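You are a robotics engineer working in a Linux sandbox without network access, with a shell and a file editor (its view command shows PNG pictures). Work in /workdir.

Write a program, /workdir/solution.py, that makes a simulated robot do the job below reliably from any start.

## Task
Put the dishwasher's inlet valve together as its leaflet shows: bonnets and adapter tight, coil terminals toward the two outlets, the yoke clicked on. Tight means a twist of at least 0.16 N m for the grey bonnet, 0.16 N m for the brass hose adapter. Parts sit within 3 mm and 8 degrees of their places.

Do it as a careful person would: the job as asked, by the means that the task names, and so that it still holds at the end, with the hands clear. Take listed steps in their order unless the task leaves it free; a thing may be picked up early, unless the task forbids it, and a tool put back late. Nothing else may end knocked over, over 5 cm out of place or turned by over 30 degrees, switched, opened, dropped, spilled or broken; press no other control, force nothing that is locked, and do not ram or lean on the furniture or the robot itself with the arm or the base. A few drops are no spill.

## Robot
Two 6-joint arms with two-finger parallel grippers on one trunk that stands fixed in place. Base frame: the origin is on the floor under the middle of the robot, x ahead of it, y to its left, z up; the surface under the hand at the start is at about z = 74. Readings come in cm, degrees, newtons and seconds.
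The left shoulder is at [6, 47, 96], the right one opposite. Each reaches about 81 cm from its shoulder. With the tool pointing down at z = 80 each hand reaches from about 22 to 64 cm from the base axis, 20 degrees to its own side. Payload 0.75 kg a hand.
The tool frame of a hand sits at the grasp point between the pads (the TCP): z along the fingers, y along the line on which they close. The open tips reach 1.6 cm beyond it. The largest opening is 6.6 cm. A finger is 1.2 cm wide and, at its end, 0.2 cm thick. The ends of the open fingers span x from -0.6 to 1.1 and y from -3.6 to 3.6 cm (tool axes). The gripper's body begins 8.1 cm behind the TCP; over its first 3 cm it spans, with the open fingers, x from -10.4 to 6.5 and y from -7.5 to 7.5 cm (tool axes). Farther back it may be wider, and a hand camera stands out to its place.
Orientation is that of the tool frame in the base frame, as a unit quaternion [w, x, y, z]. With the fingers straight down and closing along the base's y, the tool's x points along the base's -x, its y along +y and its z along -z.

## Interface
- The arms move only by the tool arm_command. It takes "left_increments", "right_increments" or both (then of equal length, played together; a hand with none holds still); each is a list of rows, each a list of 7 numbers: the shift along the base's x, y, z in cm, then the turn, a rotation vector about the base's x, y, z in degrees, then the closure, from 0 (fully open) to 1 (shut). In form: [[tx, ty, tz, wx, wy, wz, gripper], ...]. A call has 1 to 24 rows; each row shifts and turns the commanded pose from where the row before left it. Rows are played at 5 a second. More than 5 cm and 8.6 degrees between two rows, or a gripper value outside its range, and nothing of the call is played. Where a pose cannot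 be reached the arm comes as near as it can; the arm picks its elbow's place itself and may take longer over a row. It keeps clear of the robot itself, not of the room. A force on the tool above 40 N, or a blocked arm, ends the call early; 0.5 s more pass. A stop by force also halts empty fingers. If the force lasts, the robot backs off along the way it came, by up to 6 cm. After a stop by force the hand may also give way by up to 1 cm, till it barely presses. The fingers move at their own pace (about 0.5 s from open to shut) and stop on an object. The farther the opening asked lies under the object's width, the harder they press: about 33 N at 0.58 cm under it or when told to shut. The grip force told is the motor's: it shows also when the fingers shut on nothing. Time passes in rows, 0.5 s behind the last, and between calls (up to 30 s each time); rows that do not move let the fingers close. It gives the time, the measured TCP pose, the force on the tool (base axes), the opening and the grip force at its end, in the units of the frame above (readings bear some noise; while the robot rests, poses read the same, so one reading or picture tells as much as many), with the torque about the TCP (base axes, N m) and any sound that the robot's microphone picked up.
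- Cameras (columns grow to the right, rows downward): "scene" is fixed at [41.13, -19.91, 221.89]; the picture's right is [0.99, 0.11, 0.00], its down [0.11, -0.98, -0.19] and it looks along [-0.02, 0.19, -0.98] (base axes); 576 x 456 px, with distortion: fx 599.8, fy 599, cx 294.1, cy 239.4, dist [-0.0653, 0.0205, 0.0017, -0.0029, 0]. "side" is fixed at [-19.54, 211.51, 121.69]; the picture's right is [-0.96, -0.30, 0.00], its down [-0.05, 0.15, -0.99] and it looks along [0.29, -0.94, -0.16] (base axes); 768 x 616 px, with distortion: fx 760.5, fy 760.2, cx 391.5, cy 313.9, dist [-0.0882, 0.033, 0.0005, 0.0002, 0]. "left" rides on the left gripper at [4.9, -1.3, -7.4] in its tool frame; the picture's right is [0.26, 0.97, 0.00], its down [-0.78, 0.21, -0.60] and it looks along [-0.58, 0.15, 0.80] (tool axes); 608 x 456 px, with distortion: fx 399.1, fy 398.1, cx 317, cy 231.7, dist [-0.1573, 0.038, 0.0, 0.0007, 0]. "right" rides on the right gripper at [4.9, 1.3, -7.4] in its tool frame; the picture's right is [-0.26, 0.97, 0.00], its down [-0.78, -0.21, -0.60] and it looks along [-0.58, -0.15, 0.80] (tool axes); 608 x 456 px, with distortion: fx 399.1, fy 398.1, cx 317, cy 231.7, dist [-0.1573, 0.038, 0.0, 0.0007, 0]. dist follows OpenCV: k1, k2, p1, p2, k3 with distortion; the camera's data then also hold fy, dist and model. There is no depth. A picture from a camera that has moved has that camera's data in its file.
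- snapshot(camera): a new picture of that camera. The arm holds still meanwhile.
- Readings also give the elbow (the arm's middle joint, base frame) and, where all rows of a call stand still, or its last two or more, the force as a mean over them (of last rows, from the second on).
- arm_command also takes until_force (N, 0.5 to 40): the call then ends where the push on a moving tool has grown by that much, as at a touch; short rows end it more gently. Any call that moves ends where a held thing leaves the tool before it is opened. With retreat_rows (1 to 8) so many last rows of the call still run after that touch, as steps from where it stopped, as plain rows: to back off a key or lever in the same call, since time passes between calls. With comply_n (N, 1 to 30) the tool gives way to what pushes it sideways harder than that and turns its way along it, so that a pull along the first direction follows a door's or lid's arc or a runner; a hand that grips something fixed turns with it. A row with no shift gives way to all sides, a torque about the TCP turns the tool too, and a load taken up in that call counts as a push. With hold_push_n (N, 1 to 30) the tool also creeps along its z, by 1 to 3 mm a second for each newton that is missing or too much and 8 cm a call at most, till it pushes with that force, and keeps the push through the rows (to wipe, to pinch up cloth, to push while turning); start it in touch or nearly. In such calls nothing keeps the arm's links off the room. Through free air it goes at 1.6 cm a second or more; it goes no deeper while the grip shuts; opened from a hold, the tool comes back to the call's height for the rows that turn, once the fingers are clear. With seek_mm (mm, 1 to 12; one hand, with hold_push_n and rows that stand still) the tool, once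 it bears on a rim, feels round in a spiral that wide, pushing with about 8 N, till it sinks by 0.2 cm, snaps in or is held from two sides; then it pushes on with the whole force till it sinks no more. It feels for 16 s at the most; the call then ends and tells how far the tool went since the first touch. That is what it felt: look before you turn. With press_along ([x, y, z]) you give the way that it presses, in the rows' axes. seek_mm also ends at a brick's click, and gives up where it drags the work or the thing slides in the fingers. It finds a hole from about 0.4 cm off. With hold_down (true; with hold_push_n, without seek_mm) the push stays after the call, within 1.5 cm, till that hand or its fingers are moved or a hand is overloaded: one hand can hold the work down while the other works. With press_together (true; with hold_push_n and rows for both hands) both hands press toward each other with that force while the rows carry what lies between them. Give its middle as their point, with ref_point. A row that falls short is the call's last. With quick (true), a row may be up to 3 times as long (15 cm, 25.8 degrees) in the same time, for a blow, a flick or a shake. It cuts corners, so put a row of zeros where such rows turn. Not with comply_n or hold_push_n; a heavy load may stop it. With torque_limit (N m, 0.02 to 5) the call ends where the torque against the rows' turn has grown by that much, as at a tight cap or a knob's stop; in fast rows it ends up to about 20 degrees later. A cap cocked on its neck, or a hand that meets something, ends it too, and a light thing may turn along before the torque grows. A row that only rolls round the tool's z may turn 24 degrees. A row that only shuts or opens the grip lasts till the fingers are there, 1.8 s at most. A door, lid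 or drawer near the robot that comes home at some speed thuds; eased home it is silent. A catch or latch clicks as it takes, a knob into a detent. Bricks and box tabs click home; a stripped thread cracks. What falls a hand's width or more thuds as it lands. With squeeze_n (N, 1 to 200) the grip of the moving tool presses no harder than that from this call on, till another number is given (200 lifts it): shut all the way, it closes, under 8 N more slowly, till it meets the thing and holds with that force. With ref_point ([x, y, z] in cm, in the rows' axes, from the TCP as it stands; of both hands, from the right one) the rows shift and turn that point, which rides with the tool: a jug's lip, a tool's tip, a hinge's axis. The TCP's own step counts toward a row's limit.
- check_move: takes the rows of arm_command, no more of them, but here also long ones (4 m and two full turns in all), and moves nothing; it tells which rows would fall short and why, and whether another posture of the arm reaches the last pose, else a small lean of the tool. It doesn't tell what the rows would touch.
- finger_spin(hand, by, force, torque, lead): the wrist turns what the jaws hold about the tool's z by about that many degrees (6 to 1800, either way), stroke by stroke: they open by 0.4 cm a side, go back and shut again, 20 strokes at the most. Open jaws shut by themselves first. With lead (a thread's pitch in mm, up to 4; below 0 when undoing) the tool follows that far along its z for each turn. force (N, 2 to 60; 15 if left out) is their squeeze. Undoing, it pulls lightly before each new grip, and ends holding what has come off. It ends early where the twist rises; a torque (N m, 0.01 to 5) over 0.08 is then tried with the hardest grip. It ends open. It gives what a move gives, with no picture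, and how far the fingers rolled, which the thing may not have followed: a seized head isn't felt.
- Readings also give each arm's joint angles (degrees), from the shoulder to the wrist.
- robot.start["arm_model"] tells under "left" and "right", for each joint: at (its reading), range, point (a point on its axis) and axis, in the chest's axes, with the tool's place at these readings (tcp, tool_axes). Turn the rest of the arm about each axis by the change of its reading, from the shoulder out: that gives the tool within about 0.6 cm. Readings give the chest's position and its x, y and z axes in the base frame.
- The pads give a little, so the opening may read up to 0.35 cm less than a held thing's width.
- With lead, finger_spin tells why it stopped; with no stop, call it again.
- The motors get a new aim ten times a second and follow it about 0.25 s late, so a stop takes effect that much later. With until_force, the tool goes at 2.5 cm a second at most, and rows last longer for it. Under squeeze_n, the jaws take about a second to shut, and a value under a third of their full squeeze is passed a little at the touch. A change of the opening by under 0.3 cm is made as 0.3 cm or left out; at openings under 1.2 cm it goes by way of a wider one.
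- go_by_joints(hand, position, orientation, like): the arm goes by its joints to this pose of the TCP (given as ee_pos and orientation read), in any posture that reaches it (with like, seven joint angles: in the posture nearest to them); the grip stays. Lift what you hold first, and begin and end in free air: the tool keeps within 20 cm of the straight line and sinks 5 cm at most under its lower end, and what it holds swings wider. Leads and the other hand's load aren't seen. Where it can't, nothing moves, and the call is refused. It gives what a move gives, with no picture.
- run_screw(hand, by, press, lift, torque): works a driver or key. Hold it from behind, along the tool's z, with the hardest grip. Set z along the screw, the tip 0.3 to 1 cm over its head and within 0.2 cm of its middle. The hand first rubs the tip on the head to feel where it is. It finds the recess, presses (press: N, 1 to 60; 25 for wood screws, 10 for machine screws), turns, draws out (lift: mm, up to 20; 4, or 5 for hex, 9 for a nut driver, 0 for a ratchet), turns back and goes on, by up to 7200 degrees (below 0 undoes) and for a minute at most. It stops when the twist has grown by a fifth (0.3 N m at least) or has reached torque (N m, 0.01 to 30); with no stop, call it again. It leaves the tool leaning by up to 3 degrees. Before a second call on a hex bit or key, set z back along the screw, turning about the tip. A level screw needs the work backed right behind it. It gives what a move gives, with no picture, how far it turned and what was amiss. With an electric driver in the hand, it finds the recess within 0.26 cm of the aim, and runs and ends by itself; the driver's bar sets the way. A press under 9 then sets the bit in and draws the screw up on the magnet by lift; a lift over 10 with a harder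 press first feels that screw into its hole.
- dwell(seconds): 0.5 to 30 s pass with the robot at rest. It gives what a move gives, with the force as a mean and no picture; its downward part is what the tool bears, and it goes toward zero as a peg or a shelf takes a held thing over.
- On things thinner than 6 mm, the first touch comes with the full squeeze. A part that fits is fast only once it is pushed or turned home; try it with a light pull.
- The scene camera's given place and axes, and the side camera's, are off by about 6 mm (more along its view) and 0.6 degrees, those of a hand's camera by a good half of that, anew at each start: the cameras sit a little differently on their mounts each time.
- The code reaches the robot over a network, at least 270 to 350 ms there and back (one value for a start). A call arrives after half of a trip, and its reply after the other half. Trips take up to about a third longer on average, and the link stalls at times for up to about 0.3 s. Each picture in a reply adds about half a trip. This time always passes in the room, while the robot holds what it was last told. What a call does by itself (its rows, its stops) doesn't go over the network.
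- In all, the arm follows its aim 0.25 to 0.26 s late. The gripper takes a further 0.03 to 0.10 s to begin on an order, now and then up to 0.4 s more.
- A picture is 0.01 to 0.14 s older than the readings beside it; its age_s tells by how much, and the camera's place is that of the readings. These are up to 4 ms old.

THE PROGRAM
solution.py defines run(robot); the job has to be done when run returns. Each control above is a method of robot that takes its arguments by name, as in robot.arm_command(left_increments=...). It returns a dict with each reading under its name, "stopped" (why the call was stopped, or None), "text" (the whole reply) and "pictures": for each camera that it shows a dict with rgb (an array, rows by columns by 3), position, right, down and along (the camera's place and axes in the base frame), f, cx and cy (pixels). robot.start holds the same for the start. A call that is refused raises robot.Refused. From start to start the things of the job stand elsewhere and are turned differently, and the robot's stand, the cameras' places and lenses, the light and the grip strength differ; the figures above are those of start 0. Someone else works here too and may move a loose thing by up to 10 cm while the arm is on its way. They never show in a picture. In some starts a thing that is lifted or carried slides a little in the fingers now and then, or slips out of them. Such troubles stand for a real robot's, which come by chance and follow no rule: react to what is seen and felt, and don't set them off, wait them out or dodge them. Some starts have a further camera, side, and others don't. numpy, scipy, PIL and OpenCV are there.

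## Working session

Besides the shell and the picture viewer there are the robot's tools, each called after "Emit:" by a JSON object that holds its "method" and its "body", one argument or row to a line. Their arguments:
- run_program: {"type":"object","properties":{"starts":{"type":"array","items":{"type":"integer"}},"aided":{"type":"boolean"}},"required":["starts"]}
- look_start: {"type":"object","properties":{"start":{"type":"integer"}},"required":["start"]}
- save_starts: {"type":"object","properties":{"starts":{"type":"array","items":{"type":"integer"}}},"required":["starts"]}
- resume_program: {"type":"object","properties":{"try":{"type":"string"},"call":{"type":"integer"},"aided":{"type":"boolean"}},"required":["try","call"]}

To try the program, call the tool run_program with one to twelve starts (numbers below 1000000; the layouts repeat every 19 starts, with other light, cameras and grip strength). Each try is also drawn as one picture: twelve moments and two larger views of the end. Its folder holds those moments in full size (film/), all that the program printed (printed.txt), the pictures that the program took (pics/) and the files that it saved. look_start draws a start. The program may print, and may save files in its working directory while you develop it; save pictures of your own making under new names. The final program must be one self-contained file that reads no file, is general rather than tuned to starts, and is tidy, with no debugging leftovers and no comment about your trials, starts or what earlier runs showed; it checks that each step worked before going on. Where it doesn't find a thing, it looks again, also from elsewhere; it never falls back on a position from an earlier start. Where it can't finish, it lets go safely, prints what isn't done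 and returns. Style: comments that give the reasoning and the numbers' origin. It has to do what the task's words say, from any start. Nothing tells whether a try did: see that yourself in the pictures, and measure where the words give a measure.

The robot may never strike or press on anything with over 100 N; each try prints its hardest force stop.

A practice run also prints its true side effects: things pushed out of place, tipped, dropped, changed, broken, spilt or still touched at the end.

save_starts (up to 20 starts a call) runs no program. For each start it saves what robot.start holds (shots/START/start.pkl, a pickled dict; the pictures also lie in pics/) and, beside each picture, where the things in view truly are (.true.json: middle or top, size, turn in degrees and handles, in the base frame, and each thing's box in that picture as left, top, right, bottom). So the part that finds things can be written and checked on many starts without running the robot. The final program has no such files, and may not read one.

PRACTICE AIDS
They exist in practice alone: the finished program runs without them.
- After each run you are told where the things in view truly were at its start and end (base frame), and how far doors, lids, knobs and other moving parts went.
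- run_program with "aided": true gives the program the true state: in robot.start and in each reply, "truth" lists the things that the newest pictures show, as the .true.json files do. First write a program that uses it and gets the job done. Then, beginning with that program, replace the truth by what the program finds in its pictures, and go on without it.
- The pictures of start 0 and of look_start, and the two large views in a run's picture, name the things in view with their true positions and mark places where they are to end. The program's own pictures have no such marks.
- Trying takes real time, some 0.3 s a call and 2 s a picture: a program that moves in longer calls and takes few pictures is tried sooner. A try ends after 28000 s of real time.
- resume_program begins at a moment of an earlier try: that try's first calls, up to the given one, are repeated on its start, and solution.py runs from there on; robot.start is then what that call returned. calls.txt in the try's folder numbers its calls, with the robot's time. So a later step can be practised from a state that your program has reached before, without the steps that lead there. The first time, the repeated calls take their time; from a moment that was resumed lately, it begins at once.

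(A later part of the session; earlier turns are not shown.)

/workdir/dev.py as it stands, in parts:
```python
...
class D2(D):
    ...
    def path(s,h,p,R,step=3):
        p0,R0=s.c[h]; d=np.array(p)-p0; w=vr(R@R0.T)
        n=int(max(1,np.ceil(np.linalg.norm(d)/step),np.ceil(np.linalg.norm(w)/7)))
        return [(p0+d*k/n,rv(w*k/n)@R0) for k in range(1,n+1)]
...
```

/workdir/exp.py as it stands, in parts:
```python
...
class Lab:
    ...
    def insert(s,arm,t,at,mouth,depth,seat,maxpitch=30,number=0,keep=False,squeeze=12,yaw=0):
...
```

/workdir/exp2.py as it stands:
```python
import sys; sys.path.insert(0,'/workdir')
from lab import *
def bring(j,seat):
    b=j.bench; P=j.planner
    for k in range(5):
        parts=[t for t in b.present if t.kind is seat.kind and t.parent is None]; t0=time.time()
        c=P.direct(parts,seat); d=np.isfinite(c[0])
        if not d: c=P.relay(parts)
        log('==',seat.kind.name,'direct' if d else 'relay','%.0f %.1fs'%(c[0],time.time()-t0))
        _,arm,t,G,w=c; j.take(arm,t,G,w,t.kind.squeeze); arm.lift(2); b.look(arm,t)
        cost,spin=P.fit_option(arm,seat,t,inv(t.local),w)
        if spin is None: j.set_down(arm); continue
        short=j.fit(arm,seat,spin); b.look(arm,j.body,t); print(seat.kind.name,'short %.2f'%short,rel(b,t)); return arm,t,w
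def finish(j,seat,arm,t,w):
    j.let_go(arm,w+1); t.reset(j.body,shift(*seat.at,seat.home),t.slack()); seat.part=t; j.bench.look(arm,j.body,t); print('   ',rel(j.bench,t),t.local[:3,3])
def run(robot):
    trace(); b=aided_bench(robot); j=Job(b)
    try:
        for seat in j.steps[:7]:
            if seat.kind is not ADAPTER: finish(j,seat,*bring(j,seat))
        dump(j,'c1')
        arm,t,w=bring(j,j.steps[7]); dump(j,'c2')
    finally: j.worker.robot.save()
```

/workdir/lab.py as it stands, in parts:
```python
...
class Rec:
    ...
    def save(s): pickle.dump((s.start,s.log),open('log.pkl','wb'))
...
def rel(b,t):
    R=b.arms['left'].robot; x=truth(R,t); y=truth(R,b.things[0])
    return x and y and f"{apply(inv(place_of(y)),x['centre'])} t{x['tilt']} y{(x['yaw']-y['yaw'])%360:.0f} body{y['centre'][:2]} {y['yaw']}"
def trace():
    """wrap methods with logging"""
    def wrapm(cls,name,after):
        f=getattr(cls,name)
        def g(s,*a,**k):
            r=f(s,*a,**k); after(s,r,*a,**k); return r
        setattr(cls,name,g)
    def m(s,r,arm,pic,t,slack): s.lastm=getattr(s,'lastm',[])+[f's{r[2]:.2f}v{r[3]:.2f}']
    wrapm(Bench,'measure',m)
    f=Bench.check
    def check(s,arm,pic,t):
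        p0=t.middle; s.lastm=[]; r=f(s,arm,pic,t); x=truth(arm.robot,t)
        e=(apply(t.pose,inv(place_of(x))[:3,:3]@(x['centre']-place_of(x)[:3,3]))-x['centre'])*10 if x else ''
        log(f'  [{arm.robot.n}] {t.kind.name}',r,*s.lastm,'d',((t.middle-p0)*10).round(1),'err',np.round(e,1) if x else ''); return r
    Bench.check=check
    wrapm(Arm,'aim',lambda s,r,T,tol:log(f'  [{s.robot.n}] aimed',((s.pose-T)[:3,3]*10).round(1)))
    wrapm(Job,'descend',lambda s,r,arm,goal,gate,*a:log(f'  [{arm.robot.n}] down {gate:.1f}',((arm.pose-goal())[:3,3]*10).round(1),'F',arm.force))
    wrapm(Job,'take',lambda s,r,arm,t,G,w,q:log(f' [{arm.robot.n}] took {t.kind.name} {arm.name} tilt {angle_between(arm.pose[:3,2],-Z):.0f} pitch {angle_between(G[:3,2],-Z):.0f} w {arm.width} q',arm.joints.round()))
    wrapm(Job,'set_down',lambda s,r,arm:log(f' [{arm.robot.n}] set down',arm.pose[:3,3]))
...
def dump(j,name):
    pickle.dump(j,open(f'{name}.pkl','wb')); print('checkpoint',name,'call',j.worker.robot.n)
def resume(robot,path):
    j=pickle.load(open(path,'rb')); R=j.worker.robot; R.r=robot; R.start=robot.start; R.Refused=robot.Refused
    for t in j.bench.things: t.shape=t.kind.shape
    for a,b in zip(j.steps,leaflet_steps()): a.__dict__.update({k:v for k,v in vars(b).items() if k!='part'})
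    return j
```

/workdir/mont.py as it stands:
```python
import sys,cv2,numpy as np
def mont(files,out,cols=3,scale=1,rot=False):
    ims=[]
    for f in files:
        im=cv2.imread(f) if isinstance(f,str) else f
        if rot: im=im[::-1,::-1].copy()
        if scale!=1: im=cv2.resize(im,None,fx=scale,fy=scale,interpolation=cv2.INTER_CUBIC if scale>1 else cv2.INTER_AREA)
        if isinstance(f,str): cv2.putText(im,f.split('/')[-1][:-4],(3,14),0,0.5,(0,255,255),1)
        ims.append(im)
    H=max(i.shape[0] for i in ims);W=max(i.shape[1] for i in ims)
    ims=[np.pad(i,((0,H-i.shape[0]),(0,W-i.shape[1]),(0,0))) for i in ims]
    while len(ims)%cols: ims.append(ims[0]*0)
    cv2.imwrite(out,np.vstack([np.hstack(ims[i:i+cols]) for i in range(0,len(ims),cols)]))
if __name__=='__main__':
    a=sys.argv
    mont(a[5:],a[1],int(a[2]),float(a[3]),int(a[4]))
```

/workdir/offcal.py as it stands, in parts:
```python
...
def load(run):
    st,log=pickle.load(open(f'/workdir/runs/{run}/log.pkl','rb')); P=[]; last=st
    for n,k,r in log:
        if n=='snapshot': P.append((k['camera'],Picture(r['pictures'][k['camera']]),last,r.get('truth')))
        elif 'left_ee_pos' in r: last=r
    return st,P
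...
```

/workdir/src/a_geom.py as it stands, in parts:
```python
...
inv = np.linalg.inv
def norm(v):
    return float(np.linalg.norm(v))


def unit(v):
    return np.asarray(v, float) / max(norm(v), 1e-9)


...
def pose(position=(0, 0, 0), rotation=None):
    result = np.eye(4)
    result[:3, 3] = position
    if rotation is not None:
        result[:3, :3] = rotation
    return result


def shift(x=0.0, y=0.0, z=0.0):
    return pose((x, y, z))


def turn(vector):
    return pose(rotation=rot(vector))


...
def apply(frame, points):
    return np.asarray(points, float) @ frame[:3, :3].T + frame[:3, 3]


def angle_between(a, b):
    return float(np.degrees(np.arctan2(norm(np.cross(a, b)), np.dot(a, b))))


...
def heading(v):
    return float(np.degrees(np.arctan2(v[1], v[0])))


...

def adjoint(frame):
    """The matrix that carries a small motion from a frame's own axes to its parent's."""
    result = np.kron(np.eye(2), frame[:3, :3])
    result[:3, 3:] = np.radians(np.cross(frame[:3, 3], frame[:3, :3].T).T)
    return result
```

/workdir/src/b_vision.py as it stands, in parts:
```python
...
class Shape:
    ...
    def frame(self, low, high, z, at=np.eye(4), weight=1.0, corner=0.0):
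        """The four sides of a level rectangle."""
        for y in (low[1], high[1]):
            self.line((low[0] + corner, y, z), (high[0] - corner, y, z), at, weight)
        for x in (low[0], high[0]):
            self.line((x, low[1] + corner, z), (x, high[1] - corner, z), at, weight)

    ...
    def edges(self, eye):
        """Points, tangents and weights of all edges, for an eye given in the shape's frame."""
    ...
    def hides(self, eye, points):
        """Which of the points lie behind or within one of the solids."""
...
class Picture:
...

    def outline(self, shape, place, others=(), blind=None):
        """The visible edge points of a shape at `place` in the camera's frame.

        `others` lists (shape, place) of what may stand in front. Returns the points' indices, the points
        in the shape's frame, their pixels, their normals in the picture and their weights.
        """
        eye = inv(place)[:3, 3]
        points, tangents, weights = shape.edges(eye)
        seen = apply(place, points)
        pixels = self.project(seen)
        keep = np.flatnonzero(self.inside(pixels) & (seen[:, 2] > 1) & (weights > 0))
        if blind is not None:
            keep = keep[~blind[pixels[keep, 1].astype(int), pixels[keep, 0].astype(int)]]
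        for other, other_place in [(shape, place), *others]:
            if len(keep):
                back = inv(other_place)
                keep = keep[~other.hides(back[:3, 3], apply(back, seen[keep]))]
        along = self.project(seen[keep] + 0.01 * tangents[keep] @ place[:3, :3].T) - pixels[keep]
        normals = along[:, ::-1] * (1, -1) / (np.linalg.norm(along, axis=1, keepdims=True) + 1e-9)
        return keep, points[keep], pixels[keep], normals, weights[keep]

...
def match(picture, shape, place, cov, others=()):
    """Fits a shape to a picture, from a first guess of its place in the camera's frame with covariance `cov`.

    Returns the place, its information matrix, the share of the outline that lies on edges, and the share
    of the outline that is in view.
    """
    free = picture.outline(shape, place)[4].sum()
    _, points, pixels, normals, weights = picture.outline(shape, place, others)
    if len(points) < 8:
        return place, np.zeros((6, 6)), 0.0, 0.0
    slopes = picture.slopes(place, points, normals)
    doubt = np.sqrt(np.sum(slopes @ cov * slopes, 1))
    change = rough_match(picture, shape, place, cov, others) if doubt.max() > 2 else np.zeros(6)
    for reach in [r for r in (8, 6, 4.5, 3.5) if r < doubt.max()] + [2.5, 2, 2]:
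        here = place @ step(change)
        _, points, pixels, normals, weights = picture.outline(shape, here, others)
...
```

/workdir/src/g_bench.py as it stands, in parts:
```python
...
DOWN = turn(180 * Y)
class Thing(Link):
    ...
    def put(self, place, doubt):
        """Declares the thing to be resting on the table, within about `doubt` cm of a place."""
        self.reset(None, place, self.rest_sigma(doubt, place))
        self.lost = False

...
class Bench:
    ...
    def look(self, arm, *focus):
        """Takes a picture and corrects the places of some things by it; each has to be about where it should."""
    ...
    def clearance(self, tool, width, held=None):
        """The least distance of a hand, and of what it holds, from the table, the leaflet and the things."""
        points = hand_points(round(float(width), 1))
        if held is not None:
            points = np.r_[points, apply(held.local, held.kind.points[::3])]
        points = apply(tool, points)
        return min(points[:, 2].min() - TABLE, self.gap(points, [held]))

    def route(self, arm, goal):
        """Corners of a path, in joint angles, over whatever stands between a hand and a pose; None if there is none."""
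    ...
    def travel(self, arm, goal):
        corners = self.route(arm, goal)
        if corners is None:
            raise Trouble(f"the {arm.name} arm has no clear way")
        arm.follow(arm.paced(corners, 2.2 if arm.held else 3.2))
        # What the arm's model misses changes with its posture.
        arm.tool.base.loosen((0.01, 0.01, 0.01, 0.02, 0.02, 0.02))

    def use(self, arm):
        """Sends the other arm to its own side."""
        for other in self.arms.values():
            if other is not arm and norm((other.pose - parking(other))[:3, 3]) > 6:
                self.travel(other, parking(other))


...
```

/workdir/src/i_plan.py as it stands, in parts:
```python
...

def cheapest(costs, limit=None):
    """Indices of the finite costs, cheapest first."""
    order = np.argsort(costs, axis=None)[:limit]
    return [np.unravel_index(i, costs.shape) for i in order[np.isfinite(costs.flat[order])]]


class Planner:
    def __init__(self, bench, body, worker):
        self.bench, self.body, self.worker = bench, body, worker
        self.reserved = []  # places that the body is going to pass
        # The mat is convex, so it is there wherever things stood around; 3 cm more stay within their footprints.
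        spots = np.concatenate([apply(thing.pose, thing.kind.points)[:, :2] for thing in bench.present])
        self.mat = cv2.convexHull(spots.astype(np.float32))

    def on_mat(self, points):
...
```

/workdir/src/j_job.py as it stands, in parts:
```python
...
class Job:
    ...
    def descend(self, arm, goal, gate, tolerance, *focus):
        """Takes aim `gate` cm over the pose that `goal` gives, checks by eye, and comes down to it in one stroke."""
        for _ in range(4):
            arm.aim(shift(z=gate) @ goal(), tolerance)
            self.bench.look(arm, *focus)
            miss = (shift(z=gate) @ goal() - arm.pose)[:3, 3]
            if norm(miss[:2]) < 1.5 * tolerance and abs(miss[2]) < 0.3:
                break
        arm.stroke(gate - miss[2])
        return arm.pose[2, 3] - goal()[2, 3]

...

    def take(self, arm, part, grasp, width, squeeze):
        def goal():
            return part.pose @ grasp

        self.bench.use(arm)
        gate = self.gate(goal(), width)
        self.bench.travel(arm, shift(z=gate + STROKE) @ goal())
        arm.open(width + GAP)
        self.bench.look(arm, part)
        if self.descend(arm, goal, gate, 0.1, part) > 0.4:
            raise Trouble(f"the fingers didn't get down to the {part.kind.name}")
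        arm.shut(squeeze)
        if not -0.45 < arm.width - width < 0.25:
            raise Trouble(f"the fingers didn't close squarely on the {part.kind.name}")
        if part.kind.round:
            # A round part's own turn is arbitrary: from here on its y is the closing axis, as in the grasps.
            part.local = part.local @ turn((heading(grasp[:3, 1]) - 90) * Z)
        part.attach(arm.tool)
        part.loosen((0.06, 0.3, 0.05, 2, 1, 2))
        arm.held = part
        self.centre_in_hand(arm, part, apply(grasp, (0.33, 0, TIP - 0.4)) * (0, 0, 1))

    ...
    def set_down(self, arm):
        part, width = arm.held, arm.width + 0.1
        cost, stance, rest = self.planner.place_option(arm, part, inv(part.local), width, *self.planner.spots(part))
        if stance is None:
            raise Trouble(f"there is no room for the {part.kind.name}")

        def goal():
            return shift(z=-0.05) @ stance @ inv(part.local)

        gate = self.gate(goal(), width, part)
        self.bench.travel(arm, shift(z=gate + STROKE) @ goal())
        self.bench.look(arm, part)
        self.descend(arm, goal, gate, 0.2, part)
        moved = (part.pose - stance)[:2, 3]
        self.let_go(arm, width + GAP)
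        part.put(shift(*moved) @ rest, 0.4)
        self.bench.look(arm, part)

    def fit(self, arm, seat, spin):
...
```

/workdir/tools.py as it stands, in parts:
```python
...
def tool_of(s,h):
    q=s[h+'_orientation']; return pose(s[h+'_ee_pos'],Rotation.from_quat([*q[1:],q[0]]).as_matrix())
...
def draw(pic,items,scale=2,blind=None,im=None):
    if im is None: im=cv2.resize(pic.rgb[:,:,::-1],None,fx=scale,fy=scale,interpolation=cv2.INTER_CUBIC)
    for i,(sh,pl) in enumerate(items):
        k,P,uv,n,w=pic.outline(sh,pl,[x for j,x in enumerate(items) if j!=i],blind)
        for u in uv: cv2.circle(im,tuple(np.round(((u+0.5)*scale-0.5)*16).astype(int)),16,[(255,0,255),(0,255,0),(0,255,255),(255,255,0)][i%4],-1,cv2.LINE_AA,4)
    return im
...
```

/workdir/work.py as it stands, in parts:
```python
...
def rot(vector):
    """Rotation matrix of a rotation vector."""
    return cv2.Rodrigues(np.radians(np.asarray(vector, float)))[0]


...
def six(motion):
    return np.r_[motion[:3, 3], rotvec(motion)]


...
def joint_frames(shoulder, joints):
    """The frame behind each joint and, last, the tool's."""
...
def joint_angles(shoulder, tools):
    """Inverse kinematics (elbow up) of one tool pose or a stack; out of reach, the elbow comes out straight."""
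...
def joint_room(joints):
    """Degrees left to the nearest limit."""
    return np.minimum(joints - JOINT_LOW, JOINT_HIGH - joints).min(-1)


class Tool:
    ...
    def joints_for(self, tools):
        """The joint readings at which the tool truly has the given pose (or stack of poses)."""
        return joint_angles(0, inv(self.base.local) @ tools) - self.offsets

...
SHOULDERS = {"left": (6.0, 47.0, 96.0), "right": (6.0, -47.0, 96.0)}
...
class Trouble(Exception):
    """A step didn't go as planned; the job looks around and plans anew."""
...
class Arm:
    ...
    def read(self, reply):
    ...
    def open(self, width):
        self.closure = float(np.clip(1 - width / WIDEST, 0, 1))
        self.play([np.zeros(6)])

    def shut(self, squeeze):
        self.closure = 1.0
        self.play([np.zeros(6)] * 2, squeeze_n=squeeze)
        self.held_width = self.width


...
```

```bash
cd /workdir; cat > t.py <<'E'
from tools import *
st,log=pickle.load(open('runs/022_start0/log.pkl','rb'))
for i,(n,k,r) in enumerate(log):
    if i>268 and r.get('truth'):
        print(i+1,n,r.get('left_ee_pos'),[(t['centre'],t['yaw'],t['tilt']) for t in r['truth'] if 'bonnet' in t['name']])
print(log[-1][2]['truth'][0])
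print(log[-2][2]['text'])
E
python3 t.py | cut -c1-260; tail -5 runs/022_start0/calls.txt | cut -c1-200
```

```text
270 snapshot None [([55.0, 20.3, 75.7], -84.0, 107), ([50.5, 29.5, 75.7], 150.0, 107)]
271 arm_command [47.79, 15.9, 87.89] [([55.0, 20.3, 75.7], -84.0, 107), ([50.5, 29.5, 75.7], 150.0, 107)]
272 arm_command [48.46, 30.54, 81.24] [([55.0, 20.3, 75.7], -84.0, 107), ([50.5, 29.5, 75.7], 150.0, 107)]
273 arm_command [48.47, 30.72, 81.17] [([55.0, 20.3, 75.7], -84.0, 107), ([50.5, 29.5, 75.7], 150.0, 107)]
274 snapshot None [([55.0, 20.3, 75.7], -84.0, 107), ([50.5, 29.5, 75.7], 150.0, 107)]
275 arm_command [47.91, 30.58, 78.28] [([55.0, 20.3, 75.7], -84.0, 107), ([50.5, 29.5, 75.7], 150.0, 107)]
276 arm_command [47.92, 30.61, 78.02] [([55.0, 20.3, 75.7], -84.0, 107), ([50.5, 29.5, 75.7], 150.0, 107)]
277 arm_command [48.15, 30.55, 78.11] [([55.0, 20.3, 75.7], -84.0, 107), ([50.5, 29.5, 75.7], 150.0, 107)]
278 snapshot None [([55.0, 20.3, 75.7], -84.0, 107), ([50.5, 29.5, 75.7], 150.0, 107)]
279 arm_command [48.17, 30.53, 75.82] [([55.0, 20.3, 75.7], -84.0, 107), ([50.5, 29.5, 75.7], 150.0, 107)]
280 arm_command [48.28, 30.51, 75.84] [([55.0, 20.3, 75.7], -84.0, 107), ([50.6, 29.6, 75.7], 149.0, 107)]
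281 arm_command [48.49, 30.36, 78.19] [([54.8, 20.2, 75.7], -108.0, 107), ([50.8, 29.4, 78.1], 149.0, 107)]
282 snapshot None [([54.8, 20.2, 75.7], -108.0, 107), ([50.8, 29.4, 78.1], 149.0, 107)]
283 arm_command [44.26, 17.64, 86.79] [([54.8, 20.2, 75.7], -108.0, 107), ([44.2, 15.5, 86.5], 152.0, 89)]
284 arm_command [31.47, 12.28, 87.89] [([54.8, 20.2, 75.7], -108.0, 107), ([30.6, 11.6, 86.2], 91.0, 31)]
285 arm_command [25.01, 17.09, 83.32] [([54.8, 20.2, 75.7], -108.0, 107), ([25.0, 16.8, 81.2], 31.0, 21)]
286 snapshot None [([54.8, 20.2, 75.7], -108.0, 107), ([25.0, 16.8, 81.2], 31.0, 21)]
287 arm_command [24.89, 17.16, 80.79] [([54.8, 20.2, 75.7], -108.0, 107), ([24.9, 16.9, 78.7], 31.0, 21)]
288 arm_command [24.95, 17.32, 80.45] [([54.8, 20.2, 75.7], -108.0, 107), ([25.0, 17.1, 78.3], 31.0, 21)]
289 snapshot None [([54.8, 20.2, 75.7], -108.0, 107), ([24.9, 17.1, 78.3], 31.0, 21)]
290 arm_command [24.96, 17.3, 79.71] [([54.8, 20.2, 75.7], -108.0, 107), ([25.0, 17.1, 77.6], 31.0, 21)]
291 arm_command [25.03, 17.28, 79.65] [([54.8, 20.2, 75.7], -108.0, 107), ([26.8, 18.3, 77.0], 62.0, 0)]
292 arm_command [25.05, 17.11, 83.91] [([54.8, 20.2, 75.7], -108.0, 107), ([26.8, 18.3, 77.0], 62.0, 0)]
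293 snapshot None [([54.8, 20.2, 75.7], -108.0, 107), ([26.8, 18.3, 77.0], 62.0, 0)]
{'name': 'inlet valve body', 'centre': [40.0, 12.0, 76.5], 'size': [12.4, 12.1, 5.0], 'yaw': -89.0, 'tilt': 0, 'foot_top_z': [74.0, 79.0]}
t: 760.2
left_ee_pos: [25.05, 17.11, 83.91]
left_orientation: [0.085, 0.919, 0.23, -0.31]
left_force: [0.3, 1.2, -4.5]
left_mean force: [-0.37, 0.27, -4.14]
left_wrist_torque: [-0.13, -0.1, 0.02]
left_gripper_width: 3.04
left_grip_force: 0.2
left_joint angles: [38.9, 23.0, 0.0, 112.9, 38.4, 65.6, -136.1]
left_elbow: [19.4, 36.2, 121.3]
right_ee_pos: [31.75, -50.54, 102.54]
right_orientation: [0.038, 0.004, 0.999, 0.009]
right_force: [0.3, -0.2, -0.5]
right_mean force: [-0.03, -0.05, 0.09]
right_wrist_torque: [0.01, 0.01, -0.05]
right_gripper_width: 6.6
right_grip_force: 0.0
right_joint angles: [-9.0, -21.1, 0.0, 118.1, 1.7, 78.9, -8.9]
right_elbow: [0.8, -46.18, 126.1]
left joints allow a turn about the tool's z of: [40.0, -310.0]
chest position: [0.0, 0.0, 96.01]
chest axes: [[1.0, 0.0, 0.0], [0.0, 1.0, 0.0], [0.0, 0.0, 1.0]]
289 752.3 s snapshot
290 756.5 s arm_command
291 757.7 s arm_command
292 760.2 s arm_command
293 760.6 s snapshot
```

```bash
cd /workdir; python3 - <<'E'
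import re
def sub(path,a,b):
    s=open(path).read(); assert s.count(a)==1,(path,a,s.count(a)); open(path,'w').write(s.replace(a,b))
sub('src/b_vision.py','''    free = picture.outline(shape, place)[4].sum()
''','''    eye = inv(place)[:3, 3]
    points, _, weights = shape.edges(eye)
    free = weights[~shape.hides(eye, points)].sum()
''')
sub('src/b_vision.py','''    def outline(self, shape, place, others=(), blind=None):''','''    def outline(self, shape, place, others=()):''')
sub('src/b_vision.py','''        if blind is not None:
            keep = keep[~blind[pixels[keep, 1].astype(int), pixels[keep, 0].astype(int)]]
''','')
sub('src/g_bench.py','''    def use(self, arm):''','''    def face(self, arm, point, distance=18.0, earlier=()):
        """Takes a hand's camera to where it looks down on a point, if it can from another side than `earlier`.

        Returns the direction in which the camera then stands from the point.
        """
        spot = apply(arm.camera.local, distance * unit((0, -0.2, 1)))  # in the picture, just above the fingers
        outward = pose(point) @ turn(heading(point - arm.shoulder) * Z)
        tools = np.array([outward @ turn(-tilt * Y) @ DOWN @ turn(roll * Z) @ pose(-spot)
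                          for tilt in (-15, 0, 15, 30, 45) for roll in range(0, 360, 30)])
        joints = arm.tool.joints_for(tools)
        sides = ((tools @ arm.camera.local)[:, :3, 3] - point) / distance
        costs = 0.1 * np.abs(joints - arm.joints).sum(1) + 200 * (0.85 - sides[:, 2]).clip(min=0)
        costs += sum(100 * (0.7 - np.linalg.norm(sides - side, axis=1)).clip(min=0) for side in earlier)
        for index, in cheapest(np.where(joint_room(joints) > 3, costs, np.inf)):
            if self.clearance(tools[index], arm.width, arm.held) > 2 and self.route(arm, tools[index]):
                self.travel(arm, tools[index])
                return sides[index]
        raise Trouble(f"the {arm.name} hand has nowhere to look from")

    def use(self, arm):''')
s=open('src/i_plan.py').read()
c=s[s.index('def cheapest'):s.index('class Planner')]
open('src/i_plan.py','w').write(s.replace(c,''))
sub('src/a_geom.py','def adjoint(frame):',c+'def adjoint(frame):')
sub('src/j_job.py','''        part.put(shift(*moved) @ rest, 0.4)
        self.bench.look(arm, part)
''','''        part.put(shift(*moved) @ rest, 0.4 + 0.04 * angle_between(stance[:3, 2], rest[:3, 2]))
        self.bench.face(arm, part.middle)
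        self.bench.look(arm, part)
''')
sub('src/j_job.py','''    def take(self, arm, part, grasp, width, squeeze):
        def goal():''','''    def grip(self, arm, part, grasp, width, squeeze):
        """Closes the fingers on a part, with the tool at `grasp` in the part's frame."""
        focus = [self.body, part] if part.parent is self.body else [part]

        def goal():''')
sub('src/j_job.py','''        self.bench.look(arm, part)
        if self.descend(arm, goal, gate, 0.1, part) > 0.4:''','''        self.bench.look(arm, *focus)
        if self.descend(arm, goal, gate, 0.1, *focus) > 0.4:''')
sub('src/j_job.py','''        if part.kind.round:
            # A round''','''
    def take(self, arm, part, grasp, width):
        self.grip(arm, part, grasp, width, part.kind.squeeze)
        if part.kind.round:
            # A round''')
sub('tools.py','for j,x in enumerate(items) if j!=i],blind)','for j,x in enumerate(items) if j!=i])')
sub('lab.py',"lambda s,r,arm,t,G,w,q:log","lambda s,r,arm,t,G,w:log")
sub('exp2.py',"j.take(arm,t,G,w,t.kind.squeeze)","j.take(arm,t,G,w)")
E
sh build.sh; cat > solution.py <<'E'
import sys; sys.path.insert(0,'/workdir')
from exp2 import *
def roll(j,a,t,angle,pace,press,limit):
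    q=a.joints[5]; st,tw=j.roll(a,angle,pace,press,limit)
    print(f'{a.joints[5]-q:.0f} q{a.joints[5]:.0f} z{a.pose[2,3]:.2f} Fz{a.force[2]:.0f} T{tw:.2f}',st and st[:30],rel(j.bench,t)); return st
def run(robot):
    trace(); j=resume(robot,'/workdir/runs/022_start0/c1.pkl'); b=j.bench
    try:
        seat=j.steps[7]
        arm,t,w=bring(j,seat); dump(j,'c2')
        arm.shut(200)
        for k in range(3):
            if roll(j,arm,t,84,4,12,.25): break
    finally: j.worker.robot.save()
E
```

```text
(no output)
```

Emit:
{"method": "resume_program", "body": {
  "try": "022_start0",
  "call": 270,
  "aided": true
}}

```text
start 0: the program crashed; ended at 759 s after 26 calls; force stops 1, the hardest at 50 N; side effects: bonnet1 is still touched; picture: runs/023_start0/film.png
truly, at the start (base frame, cm): inlet valve body middle [40.6, 12.3, 76.5], turned -89.0 degrees; red diaphragm middle [31.3, 17.3, 74.8], turned 175.0 degrees; steel plunger middle [28.5, 31.7, 76.0], turned 86.0 degrees; blue coil middle [35.7, -5.3, 75.5], turned -98.0 degrees; red diaphragm middle [24.3, 15.8, 74.8], turned 96.0 degrees; steel plunger middle [29.3, -5.3, 76.0], turned 122.0 degrees; orange coil middle [44.0, 23.2, 75.5], turned -178.0 degrees; green flow restrictor middle [50.4, 14.1, 74.6], turned -44.0 degrees; yellow strainer middle [53.4, 3.7, 75.0], turned 19.0 degrees; grey bonnet middle [55.0, 20.3, 75.7], turned -84.0 degrees; grey bonnet middle [50.5, 29.5, 75.7], turned 150.0 degrees; black yoke middle [44.6, -14.8, 75.0], turned -29.0 degrees; brass hose adapter middle [28.1, 4.6, 75.9], turned 35.0 degrees; plunger block middle [37.5, 28.8, 74.8], turned -95.0 degrees; brown starter box inner wall middle [36.1, -26.8, 74.1], turned to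 0.0 degrees (shut 90.0, open 0.0); brown starter box wall top middle [36.1, -29.3, 74.1], turned to -0.0 degrees (shut 90.0, open 0.0)
truly, at the end (base frame, cm): inlet valve body middle [40.0, 12.0, 76.5], turned -89.0 degrees; red diaphragm middle [38.6, 15.0, 77.6], turned -179.0 degrees; steel plunger middle [38.6, 14.9, 79.6], turned 76.0 degrees; blue coil middle [35.7, -5.3, 75.5], turned -98.0 degrees; steel plunger middle [38.7, 8.9, 79.6], turned 136.0 degrees; orange coil middle [44.0, 23.2, 75.5], turned -178.0 degrees; green flow restrictor middle [44.0, 12.0, 77.2], turned -49.0 degrees; yellow strainer middle [44.0, 12.0, 78.9], turned -38.0 degrees; grey bonnet middle [54.8, 20.2, 75.7], turned -108.0 degrees; grey bonnet middle [19.7, 12.5, 82.7], turned 7.0 degrees; black yoke middle [44.6, -14.8, 75.0], turned -29.0 degrees; brass hose adapter middle [26.9, 9.1, 75.9], turned 54.0 degrees; plunger block middle [37.5, 28.8, 74.8], turned -95.0 degrees; brown starter box back wall middle [36.1, -50.8, 74.1], turned to -0.0 degrees (shut 90.0, open 0.0); brown starter box right back ear middle [24.7, -50.7, 74.1], turned to 0.0 degrees (shut 90.0, open 0.0); brown starter box middle [36.1, -41.3, 74.1], turned -180.0 degrees
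truly, parts that move: brown starter box inner wall turns from 90 (shut) to 0 (open) degrees: 0 at the start, 0 to 0 on the way, 0 at the end; brown starter box wall top turns from 90 (shut) to 0 (open) degrees: -0 at the start, -0 to -0 on the way, -0 at the end; brown starter box back wall turns from 90 (shut) to 0 (open) degrees: -0 at the start, -0 to -0 on the way, -0 at the end; brown starter box right back ear turns from 90 (shut) to 0 (open) degrees: 0 at the start, 0 to 0 on the way, 0 at the end; brown starter box right front ear turns from 90 (shut) to 0 (open) degrees: -0 at the start, -0 to -0 on the way, -0 at the end
Traceback (most recent call last):
  File "solution.py", line 10, in run
    arm,t,w=bring(j,seat); dump(j,'c2')
            ~~~~~^^^^^^^^
  File "/workdir/exp2.py", line 12, in bring
    if spin is None: j.set_down(arm); continue
                     ~~~~~~~~~~^^^^^
  File "/workdir/lab.py", line 42, in g
    r=f(s,*a,**k); after(s,r,*a,**k); return r
  File "/workdir/work.py", line 1426, in set_down
    self.descend(arm, goal, gate, 0.2, part)
    ~~~~~~~~~~~~^^^^^^^^^^^^^^^^^^^^^^^^^^^^
  File "/workdir/lab.py", line 42, in g
    r=f(s,*a,**k); after(s,r,*a,**k); return r
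  File "/workdir/work.py", line 1352, in descend
    arm.aim(shift(z=gate) @ goal(), tolerance)
    ~~~~~~~^^^^^^^^^^^^^^^^^^^^^^^^^^^^^^^^^^^
  File "/workdir/lab.py", line 42, in g
    r=f(s,*a,**k); after(s,r,*a,**k); return r
  File "/workdir/work.py", line 981, in aim
    self.stroke(change=change, sway=aside > 0.7 * tolerance)
    ~~~~~~~~~~~^^^^^^^^^^^^^^^^^^^^^^^^^^^^^^^^^^^^^^^^^^^^^
  File "/workdir/work.py", line 962, in stroke
    self.send([*rise, *commands])
    ~~~~~~~~~^^^^^^^^^^^^^^^^^^^^
  File "/workdir/work.py", line 908, in send
    raise Trouble(f"the {self.name} arm was stopped: {self.reply['stopped']}")
work.Trouble: the left arm was stopped: stopped in row 7 (left hand): the force on the tool passed its limit at 50 N (the readings are from after the stop); the commanded pose is now the measured one
```

```bash
cd /workdir; cat runs/023_start0/log.txt | cut -c1-200; P=runs/023_start0/pics; python3 mont.py v/a.png 3 0.6 0 $(ls $P/*left.png | tail -3) $(ls runs/023_start0/film/* | tail -3)
```

```text
== bonnet relay 177 1.5s
  [274] bonnet True s0.71v0.91 d [1.  0.1 0. ] err [1.  0.1 0. ]
  [277] aimed [ 1.   0.7 -0.1]
  [278] bonnet True s0.67v1.00 d [-0.   0.1  0. ] err [1.  0.2 0. ]
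  [280] aimed [-0.8 -0.8 -0. ]
  [281] bonnet True s0.65v1.00 d [ 0. -0.  0.] err [1.  0.2 0. ]
  [282] down 2.4 [-2.2  0.3 -0.9] F [-3.5  0.9  4.4]
 [283] took bonnet left tilt 47 pitch 60 w 1.74 q [ -17.   33.  128. -159.   28.   -7.]
  [285] bonnet True s0.56v0.79 s0.64v0.79 d [ 0.1 -0.1 -0.1] err [ 0.2  0.7 -0.3]
  [289] bonnet True s0.29v0.81 s0.45v0.81 d [-3.8 -1.8 -3.7] err [-5.5 -0.4 -7.7]
   <296> stopped in row 7 (left hand): the force on the tool passed its limit at 50 N (the readings are from after the stop); the commanded pose is now the measured one stops so far: 1, the hardest at
```

View /workdir/v/a.png

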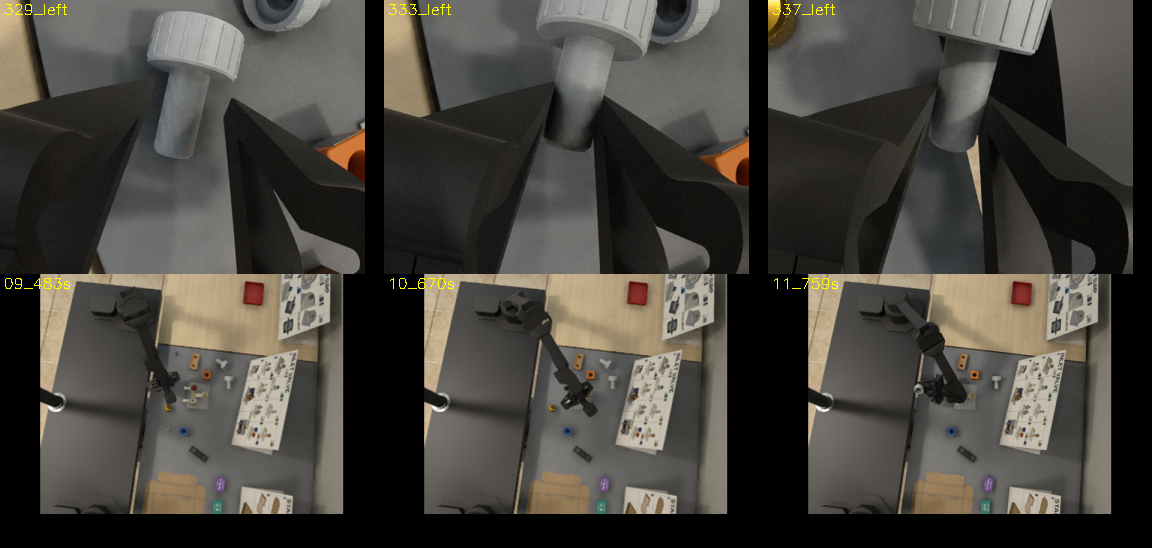

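```bash
cd /workdir; cat > t.py <<'E'
from tools import *
st,log=pickle.load(open('runs/023_start0/log.pkl','rb'))
for i,(n,k,r) in enumerate(log):
    if r.get('truth') and n!='snapshot':
        T=tool_of(r,'left'); b=[t for t in r['truth'] if 'bonnet' in t['name']]; b=min(b,key=lambda t:norm(t['centre']-T[:3,3])); ax=rot([0,0,b['yaw']])@rot([0,b['tilt'],0])@Z
        print(i+271,len(k.get('left_increments',[])),r.get('left_ee_pos'),joint_angles(np.array(SHOULDERS['left']),T).round(),b['centre'],b['tilt'],'ang %.0f'%angle_between(ax,-T[:3,2]),apply(inv(T),b['centre']),r['left_gripper_width'],r['left_grip_force'],r['left_force'])
E
python3 t.py | cut -c1-260
```

```text
271 24 [47.76, 15.95, 87.9] [ -26.   24.  115. -107.   31.  -17.] [55.0, 20.3, 75.7] 107 ang 154 [-13.35  -1.42   6.32] 2.18 0.1 [6.5, -3.5, -4.1]
272 13 [48.43, 30.54, 81.25] [ -17.   23.  129. -150.   19.  -17.] [50.5, 29.5, 75.7] 107 ang 61 [-2.4  -0.05  5.51] 2.18 0.0 [2.3, -0.3, 4.0]
273 1 [48.49, 30.51, 81.31] [ -17.   23.  129. -151.   20.  -16.] [50.5, 29.5, 75.7] 107 ang 60 [-2.54 -0.03  5.49] 3.09 0.1 [0.3, -0.6, 3.4]
275 19 [48.02, 30.7, 78.21] [ -17.   28.  129. -157.   24.  -10.] [50.5, 29.5, 75.7] 107 ang 61 [ 0.08 -0.2   3.72] 3.09 0.1 [-2.2, 0.0, 3.0]
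276 19 [48.0, 30.58, 77.9] [ -17.   28.  129. -154.   24.  -12.] [50.5, 29.5, 75.7] 107 ang 62 [ 0.32 -0.38  3.47] 3.09 0.0 [-4.6, 2.0, 3.8]
277 19 [48.35, 30.55, 78.11] [ -17.   29.  129. -156.   25.  -10.] [50.5, 29.5, 75.7] 107 ang 61 [-0.11 -0.18  3.39] 3.09 0.2 [-4.5, 1.4, 3.0]
279 19 [48.36, 30.34, 78.26] [ -17.   28.  129. -156.   25.  -10.] [50.5, 29.5, 75.7] 107 ang 60 [-0.34 -0.36  3.41] 3.09 0.2 [-1.5, 0.7, 3.5]
280 14 [48.17, 30.42, 78.13] [ -17.   28.  129. -155.   24.  -11.] [50.5, 29.5, 75.7] 107 ang 61 [-0.04 -0.41  3.47] 3.09 0.1 [-2.6, 1.5, 3.1]
282 20 [48.02, 30.5, 75.67] [ -17.   33.  128. -159.   27.   -8.] [50.5, 29.5, 75.7] 107 ang 61 [ 1.85 -0.47  1.87] 3.09 0.1 [-3.5, 0.9, 4.4]
283 2 [48.24, 30.59, 75.73] [ -17.   33.  128. -159.   28.   -7.] [50.7, 29.6, 75.7] 107 ang 61 [ 1.78 -0.47  1.91] 1.74 22.5 [-2.4, 0.3, 2.2]
284 5 [48.53, 30.53, 78.16] [ -17.   29.  128. -157.   25.  -10.] [51.0, 29.5, 78.2] 108 ang 61 [ 1.82 -0.44  1.91] 1.74 22.6 [4.3, -0.4, -6.5]
286 24 [22.92, 10.53, 83.86] [-47.  21. 117. -54.  49. -78.] [22.0, 8.2, 83.6] 98 ang 69 [ 1.85 -0.15  1.7 ] 1.74 22.0 [-3.5, 3.7, 0.6]
287 24 [21.56, 12.17, 83.25] [-51.  21. 114. -38.  54. -89.] [20.4, 10.0, 82.7] 93 ang 74 [ 1.96 -0.2   1.58] 1.79 24.3 [4.5, -2.6, 0.1]
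288 4 [21.44, 12.27, 82.04] [-51.  23. 114. -39.  53. -87.] [20.3, 10.1, 81.8] 105 ang 77 [ 2.09 -0.17  1.29] 1.79 24.4 [7.1, -3.4, 3.0]
290 24 [23.08, 9.87, 83.56] [-62.  60.  51.  -8. 124. -98.] [21.0, 9.4, 82.9] 82 ang 27 [ 1.96 -0.1   1.06] 1.9 27.6 [6.3, 7.1, -3.9]
291 24 [22.98, 9.85, 83.6] [-62.  60.  50.  -8. 124. -98.] [20.9, 9.4, 82.9] 81 ang 26 [ 1.95 -0.14  1.09] 1.9 27.7 [5.8, 7.3, -5.1]
292 7 [22.87, 10.11, 82.43] [-62.  62.  50.  -7. 124. -97.] [20.9, 9.6, 82.1] 94 ang 38 [1.91 0.06 0.78] 1.76 23.0 [4.8, 11.4, 3.0]
293 24 [22.73, 10.19, 82.27] [-63.  62.  50.  -6. 124. -95.] [20.9, 9.7, 82.0] 96 ang 41 [1.81 0.06 0.63] 1.76 23.8 [8.0, 11.3, 0.7]
294 5 [22.66, 10.32, 81.83] [-63.  63.  50.  -6. 124. -94.] [20.9, 9.8, 81.7] 100 ang 46 [1.77 0.11 0.5 ] 1.76 22.6 [8.3, 12.1, 5.8]
295 24 [22.57, 10.5, 81.59] [-62.  64.  50.  -8. 125. -93.] [20.8, 10.0, 81.5] 102 ang 46 [1.75 0.08 0.58] 1.76 23.0 [6.1, 8.9, 1.3]
296 24 [20.47, 13.67, 81.95] [-49.  58.  75. -38. 116. -84.] [19.7, 12.5, 82.7] 125 ang 53 [ 1.57 -0.04  0.26] 1.74 22.1 [-5.5, 5.5, 2.6]
```

```bash
cd /workdir; cat > t.py <<'E'
from tools import *
import lab
j=pickle.load(open('runs/022_start0/c1.pkl','rb')); a=j.worker
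print(a.tool.offsets, six(a.tool.base.local))
st,log=pickle.load(open('runs/023_start0/log.pkl','rb'))
T=joint_frames(a.shoulder,a.command)[-1]
for i,(n,k,r) in enumerate(log):
    if n=='arm_command':
        for m,row in enumerate(k['left_increments']):
            T=pose(T[:3,3]+row[:3],rot(row[3:6])@T[:3,:3])
            if i+271 in (286,287,288) and m%3==0: print('   ',T[:3,3],joint_angles(a.shoulder,T).round(), T[:3,2])
        print(i+271,T[:3,3],joint_angles(a.shoulder,T).round(),'|',r['left_ee_pos'],joint_angles(a.shoulder,tool_of(r,'left')).round(),[l for l in r['text'].split('\n') if not l.startswith(('left_','right','chest','t:','left j'))])
E
python3 t.py | cut -c1-260
```

```text
[ 0.08 -0.24 -0.74 -0.79  0.47 -1.66] [ 5.92 47.2  96.    0.21  0.62  0.04]
271 [48.11 15.89 89.36] [ -26.   22.  115. -108.   31.  -16.] | [47.76, 15.95, 87.9] [ -26.   24.  115. -107.   31.  -17.] []
272 [48.69 30.54 81.48] [ -17.   23.  129. -152.   20.  -16.] | [48.43, 30.54, 81.25] [ -17.   23.  129. -150.   19.  -17.] []
273 [48.69 30.54 81.48] [ -17.   23.  129. -152.   20.  -16.] | [48.49, 30.51, 81.31] [ -17.   23.  129. -151.   20.  -16.] []
275 [48.51 30.48 78.55] [ -17.   28.  129. -157.   25.  -10.] | [48.02, 30.7, 78.21] [ -17.   28.  129. -157.   24.  -10.] []
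276 [48.73 30.26 78.46] [ -17.   28.  128. -155.   25.  -11.] | [48.0, 30.58, 77.9] [ -17.   28.  129. -154.   24.  -12.] []
277 [48.98 30.17 78.69] [ -17.   28.  128. -156.   25.  -10.] | [48.35, 30.55, 78.11] [ -17.   29.  129. -156.   25.  -10.] []
279 [48.89 30.03 78.71] [ -17.   28.  128. -157.   25.   -9.] | [48.36, 30.34, 78.26] [ -17.   28.  129. -156.   25.  -10.] []
280 [48.78 30.18 78.58] [ -17.   28.  128. -157.   25.  -10.] | [48.17, 30.42, 78.13] [ -17.   28.  129. -155.   24.  -11.] []
282 [48.78 30.18 76.2 ] [ -17.   33.  127. -159.   28.   -7.] | [48.02, 30.5, 75.67] [ -17.   33.  128. -159.   27.   -8.] []
283 [48.78 30.18 76.2 ] [ -17.   33.  127. -159.   28.   -7.] | [48.24, 30.59, 75.73] [ -17.   33.  128. -159.   28.   -7.] []
284 [48.94 30.19 79.31] [ -17.   27.  128. -157.   25.   -9.] | [48.53, 30.53, 78.16] [ -17.   29.  128. -157.   25.  -10.] []
    [49.02 30.11 80.38] [ -17.   26.  128. -156.   24.  -11.] [ 0.65 -0.38 -0.66]
    [48.8  28.06 84.51] [ -19.   19.  128. -143.   19.  -23.] [ 0.63 -0.43 -0.64]
    [46.78 22.44 85.25] [ -23.   20.  126. -129.   24.  -31.] [ 0.54 -0.58 -0.61]
    [43.57 17.43 86.03] [ -28.   20.  124. -115.   29.  -40.] [ 0.4  -0.7  -0.59]
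    [39.4  13.44 86.37] [ -32.   20.  122. -102.   33.  -48.] [ 0.22 -0.77 -0.6 ]
    [34.69 10.72 86.25] [-36.  20. 121. -89.  38. -56.] [ 0.03 -0.78 -0.62]
    [29.93  9.36 85.75] [-41.  21. 119. -76.  42. -64.] [-0.15 -0.73 -0.67]
    [25.59  9.3  84.97] [-45.  21. 117. -63.  47. -72.] [-0.3  -0.61 -0.73]
286 [23.15  9.88 84.38] [-48.  21. 116. -54.  49. -78.] | [22.92, 10.53, 83.86] [-47.  21. 117. -54.  49. -78.] []
    [22.1  10.32 84.08] [-49.  21. 116. -50.  51. -81.] [-0.4  -0.44 -0.8 ]
    [19.75 12.04 83.27] [-53.  21. 114. -37.  55. -89.] [-0.44 -0.25 -0.87]
    [18.66 14.05 82.74] [-57.  21. 112. -24.  60. -97.] [-0.4  -0.04 -0.92]
    [18.74 15.89 82.67] [ -61.   21.  111.  -12.   64. -104.] [-0.29  0.14 -0.95]
    [19.75 17.21 83.17] [ -65.   22.  109.    0.   68. -112.] [-0.13  0.3  -0.95]
    [21.33 17.81 84.3 ] [ -69.   22.  108.   12.   72. -119.] [ 0.06  0.4  -0.91]
    [23.1  17.61 86.06] [ -73.   22.  106.   23.   76. -126.] [ 0.26  0.46 -0.85]
    [24.73 16.66 88.39] [ -76.   22.  105.   34.   80. -133.] [ 0.46  0.47 -0.76]
287 [24.94 16.83 84.91] [ -77.   26.  106.   36.   75. -137.] | [21.56, 12.17, 83.25] [-51.  21. 114. -38.  54. -89.] ["left hand out of reach, approached as far as the arm can: row 5 (row 5: the arm would meet the robot's body; short by 0.9 cm and 4.0 degrees
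    [24.96 16.9  83.86] [ -77.   28.  107.   36.   74. -138.] [ 0.48  0.47 -0.74]
    [24.96 16.94 83.44] [ -76.   28.  107.   37.   74. -138.] [ 0.47  0.47 -0.74]
288 [24.96 16.94 83.44] [ -76.   28.  107.   37.   74. -138.] | [21.44, 12.27, 82.04] [-51.  23. 114. -39.  53. -87.] []
290 [22.06  3.33 94.77] [-95.  40.  95.  85.  98.  42.] | [23.08, 9.87, 83.56] [-62.  60.  51.  -8. 124. -98.] ['left hand out of reach, approached as far as the arm can: row 8 (row 8: joint 5 at its end (1 is at the shoulder); short by 0.5 cm and 5.0 degrees)
291 [  8.24  -4.92 102.29] [-107.   43.   92.  119.  104.  167.] | [22.98, 9.85, 83.6] [-62.  60.  50.  -8. 124. -98.] ['left hand out of reach, approached as far as the arm can: row 1 (row 1: joint 5 at its end (1 is at the shoulder); short by 1.0 cm and 8.0 
292 [  8.24  -4.92 100.49] [-107.   46.   92.  119.  105.  165.] | [22.87, 10.11, 82.43] [-62.  62.  50.  -7. 124. -97.] []
293 [-16.96   8.22  89.63] [-125.   22.  141.  169.   64.  118.] | [22.73, 10.19, 82.27] [-63.  62.  50.  -6. 124. -95.] ["left hand out of reach, approached as far as the arm can: row 1 (row 1: the arm would meet the robot's body; short by 1.0 cm and 4.0 degr
294 [-16.96   8.22  88.63] [-125.   24.  141.  169.   66.  117.] | [22.66, 10.32, 81.83] [-63.  63.  50.  -6. 124. -94.] []
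295 [ 7.5  29.29 89.85] [-142.  -25.  164.   55.   66.    0.] | [22.57, 10.5, 81.59] [-62.  64.  50.  -8. 125. -93.] ['left hand out of reach, approached as far as the arm can: row 1 (row 1: joint 5 at its end (1 is at the shoulder); short by 0.6 cm and 3.0 de
296 [-0.69 48.93 79.71] [-143.  -67.  186.  -20.   53.  -64.] | [20.47, 13.67, 81.95] [-49.  58.  75. -38. 116. -84.] ["left hand out of reach, approached as far as the arm can: row 7 (row 7: the arm would meet the robot's body; short by 1.2 cm and 6.0 degrees
```

View /workdir/shots/0/pics/000_side.png

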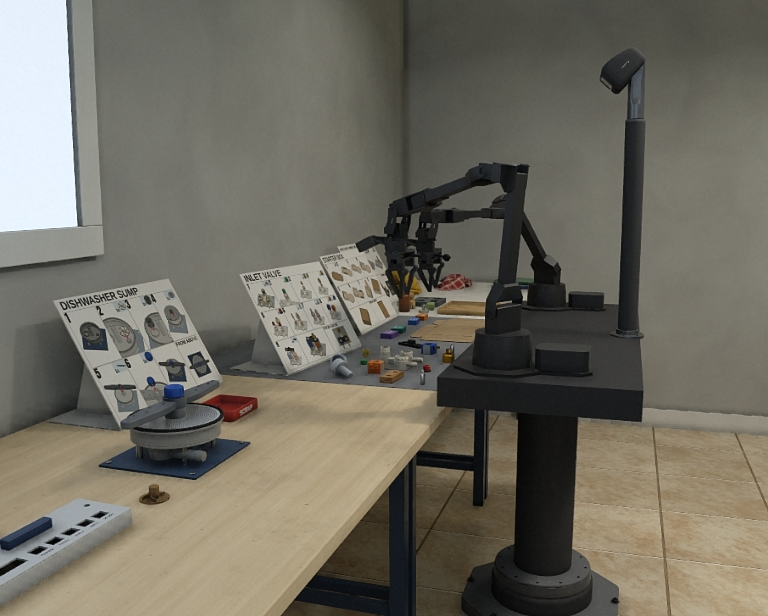

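```bash
cd /workdir; python3 - <<'E'
import pickle
st,log=pickle.load(open('runs/023_start0/log.pkl','rb'))
print([l for l in log[287-271][2]['text'].split('\n') if 'reach' in l]); print(log[287-271][2].keys())
print(st.keys())
E
python3 mont.py v/a.png 5 0.62 0 shots/{0,1,2,3,4,5,6,7,8,9,10,11,12,13,14,15,16,17,18}/pics/000_scene.png
```

```text
["left hand out of reach, approached as far as the arm can: row 5 (row 5: the arm would meet the robot's body; short by 0.9 cm and 4.0 degrees)"]
dict_keys(['stopped', 'text', 't', 'left_ee_pos', 'left_orientation', 'left_force', 'left_wrist_torque', 'left_gripper_width', 'left_grip_force', 'left_joint angles', 'left_elbow', 'left hand out of reach, approached as far as the arm can', 'right_ee_pos', 'right_orientation', 'right_force', 'right_wrist_torque', 'right_gripper_width', 'right_grip_force', 'right_joint angles', 'right_elbow', "left joints allow a turn about the tool's z of", 'chest position', 'chest axes', 'truth', 'pictures'])
dict_keys(['stopped', 'text', 't', 'left_ee_pos', 'left_orientation', 'left_force', 'left_wrist_torque', 'left_gripper_width', 'left_grip_force', 'left_joint angles', 'left_elbow', 'right_ee_pos', 'right_orientation', 'right_force', 'right_wrist_torque', 'right_gripper_width', 'right_grip_force', 'right_joint angles', 'right_elbow', 'chest position', 'chest axes', 'taken', 'truth', 'pictures', 'arm_model'])
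```

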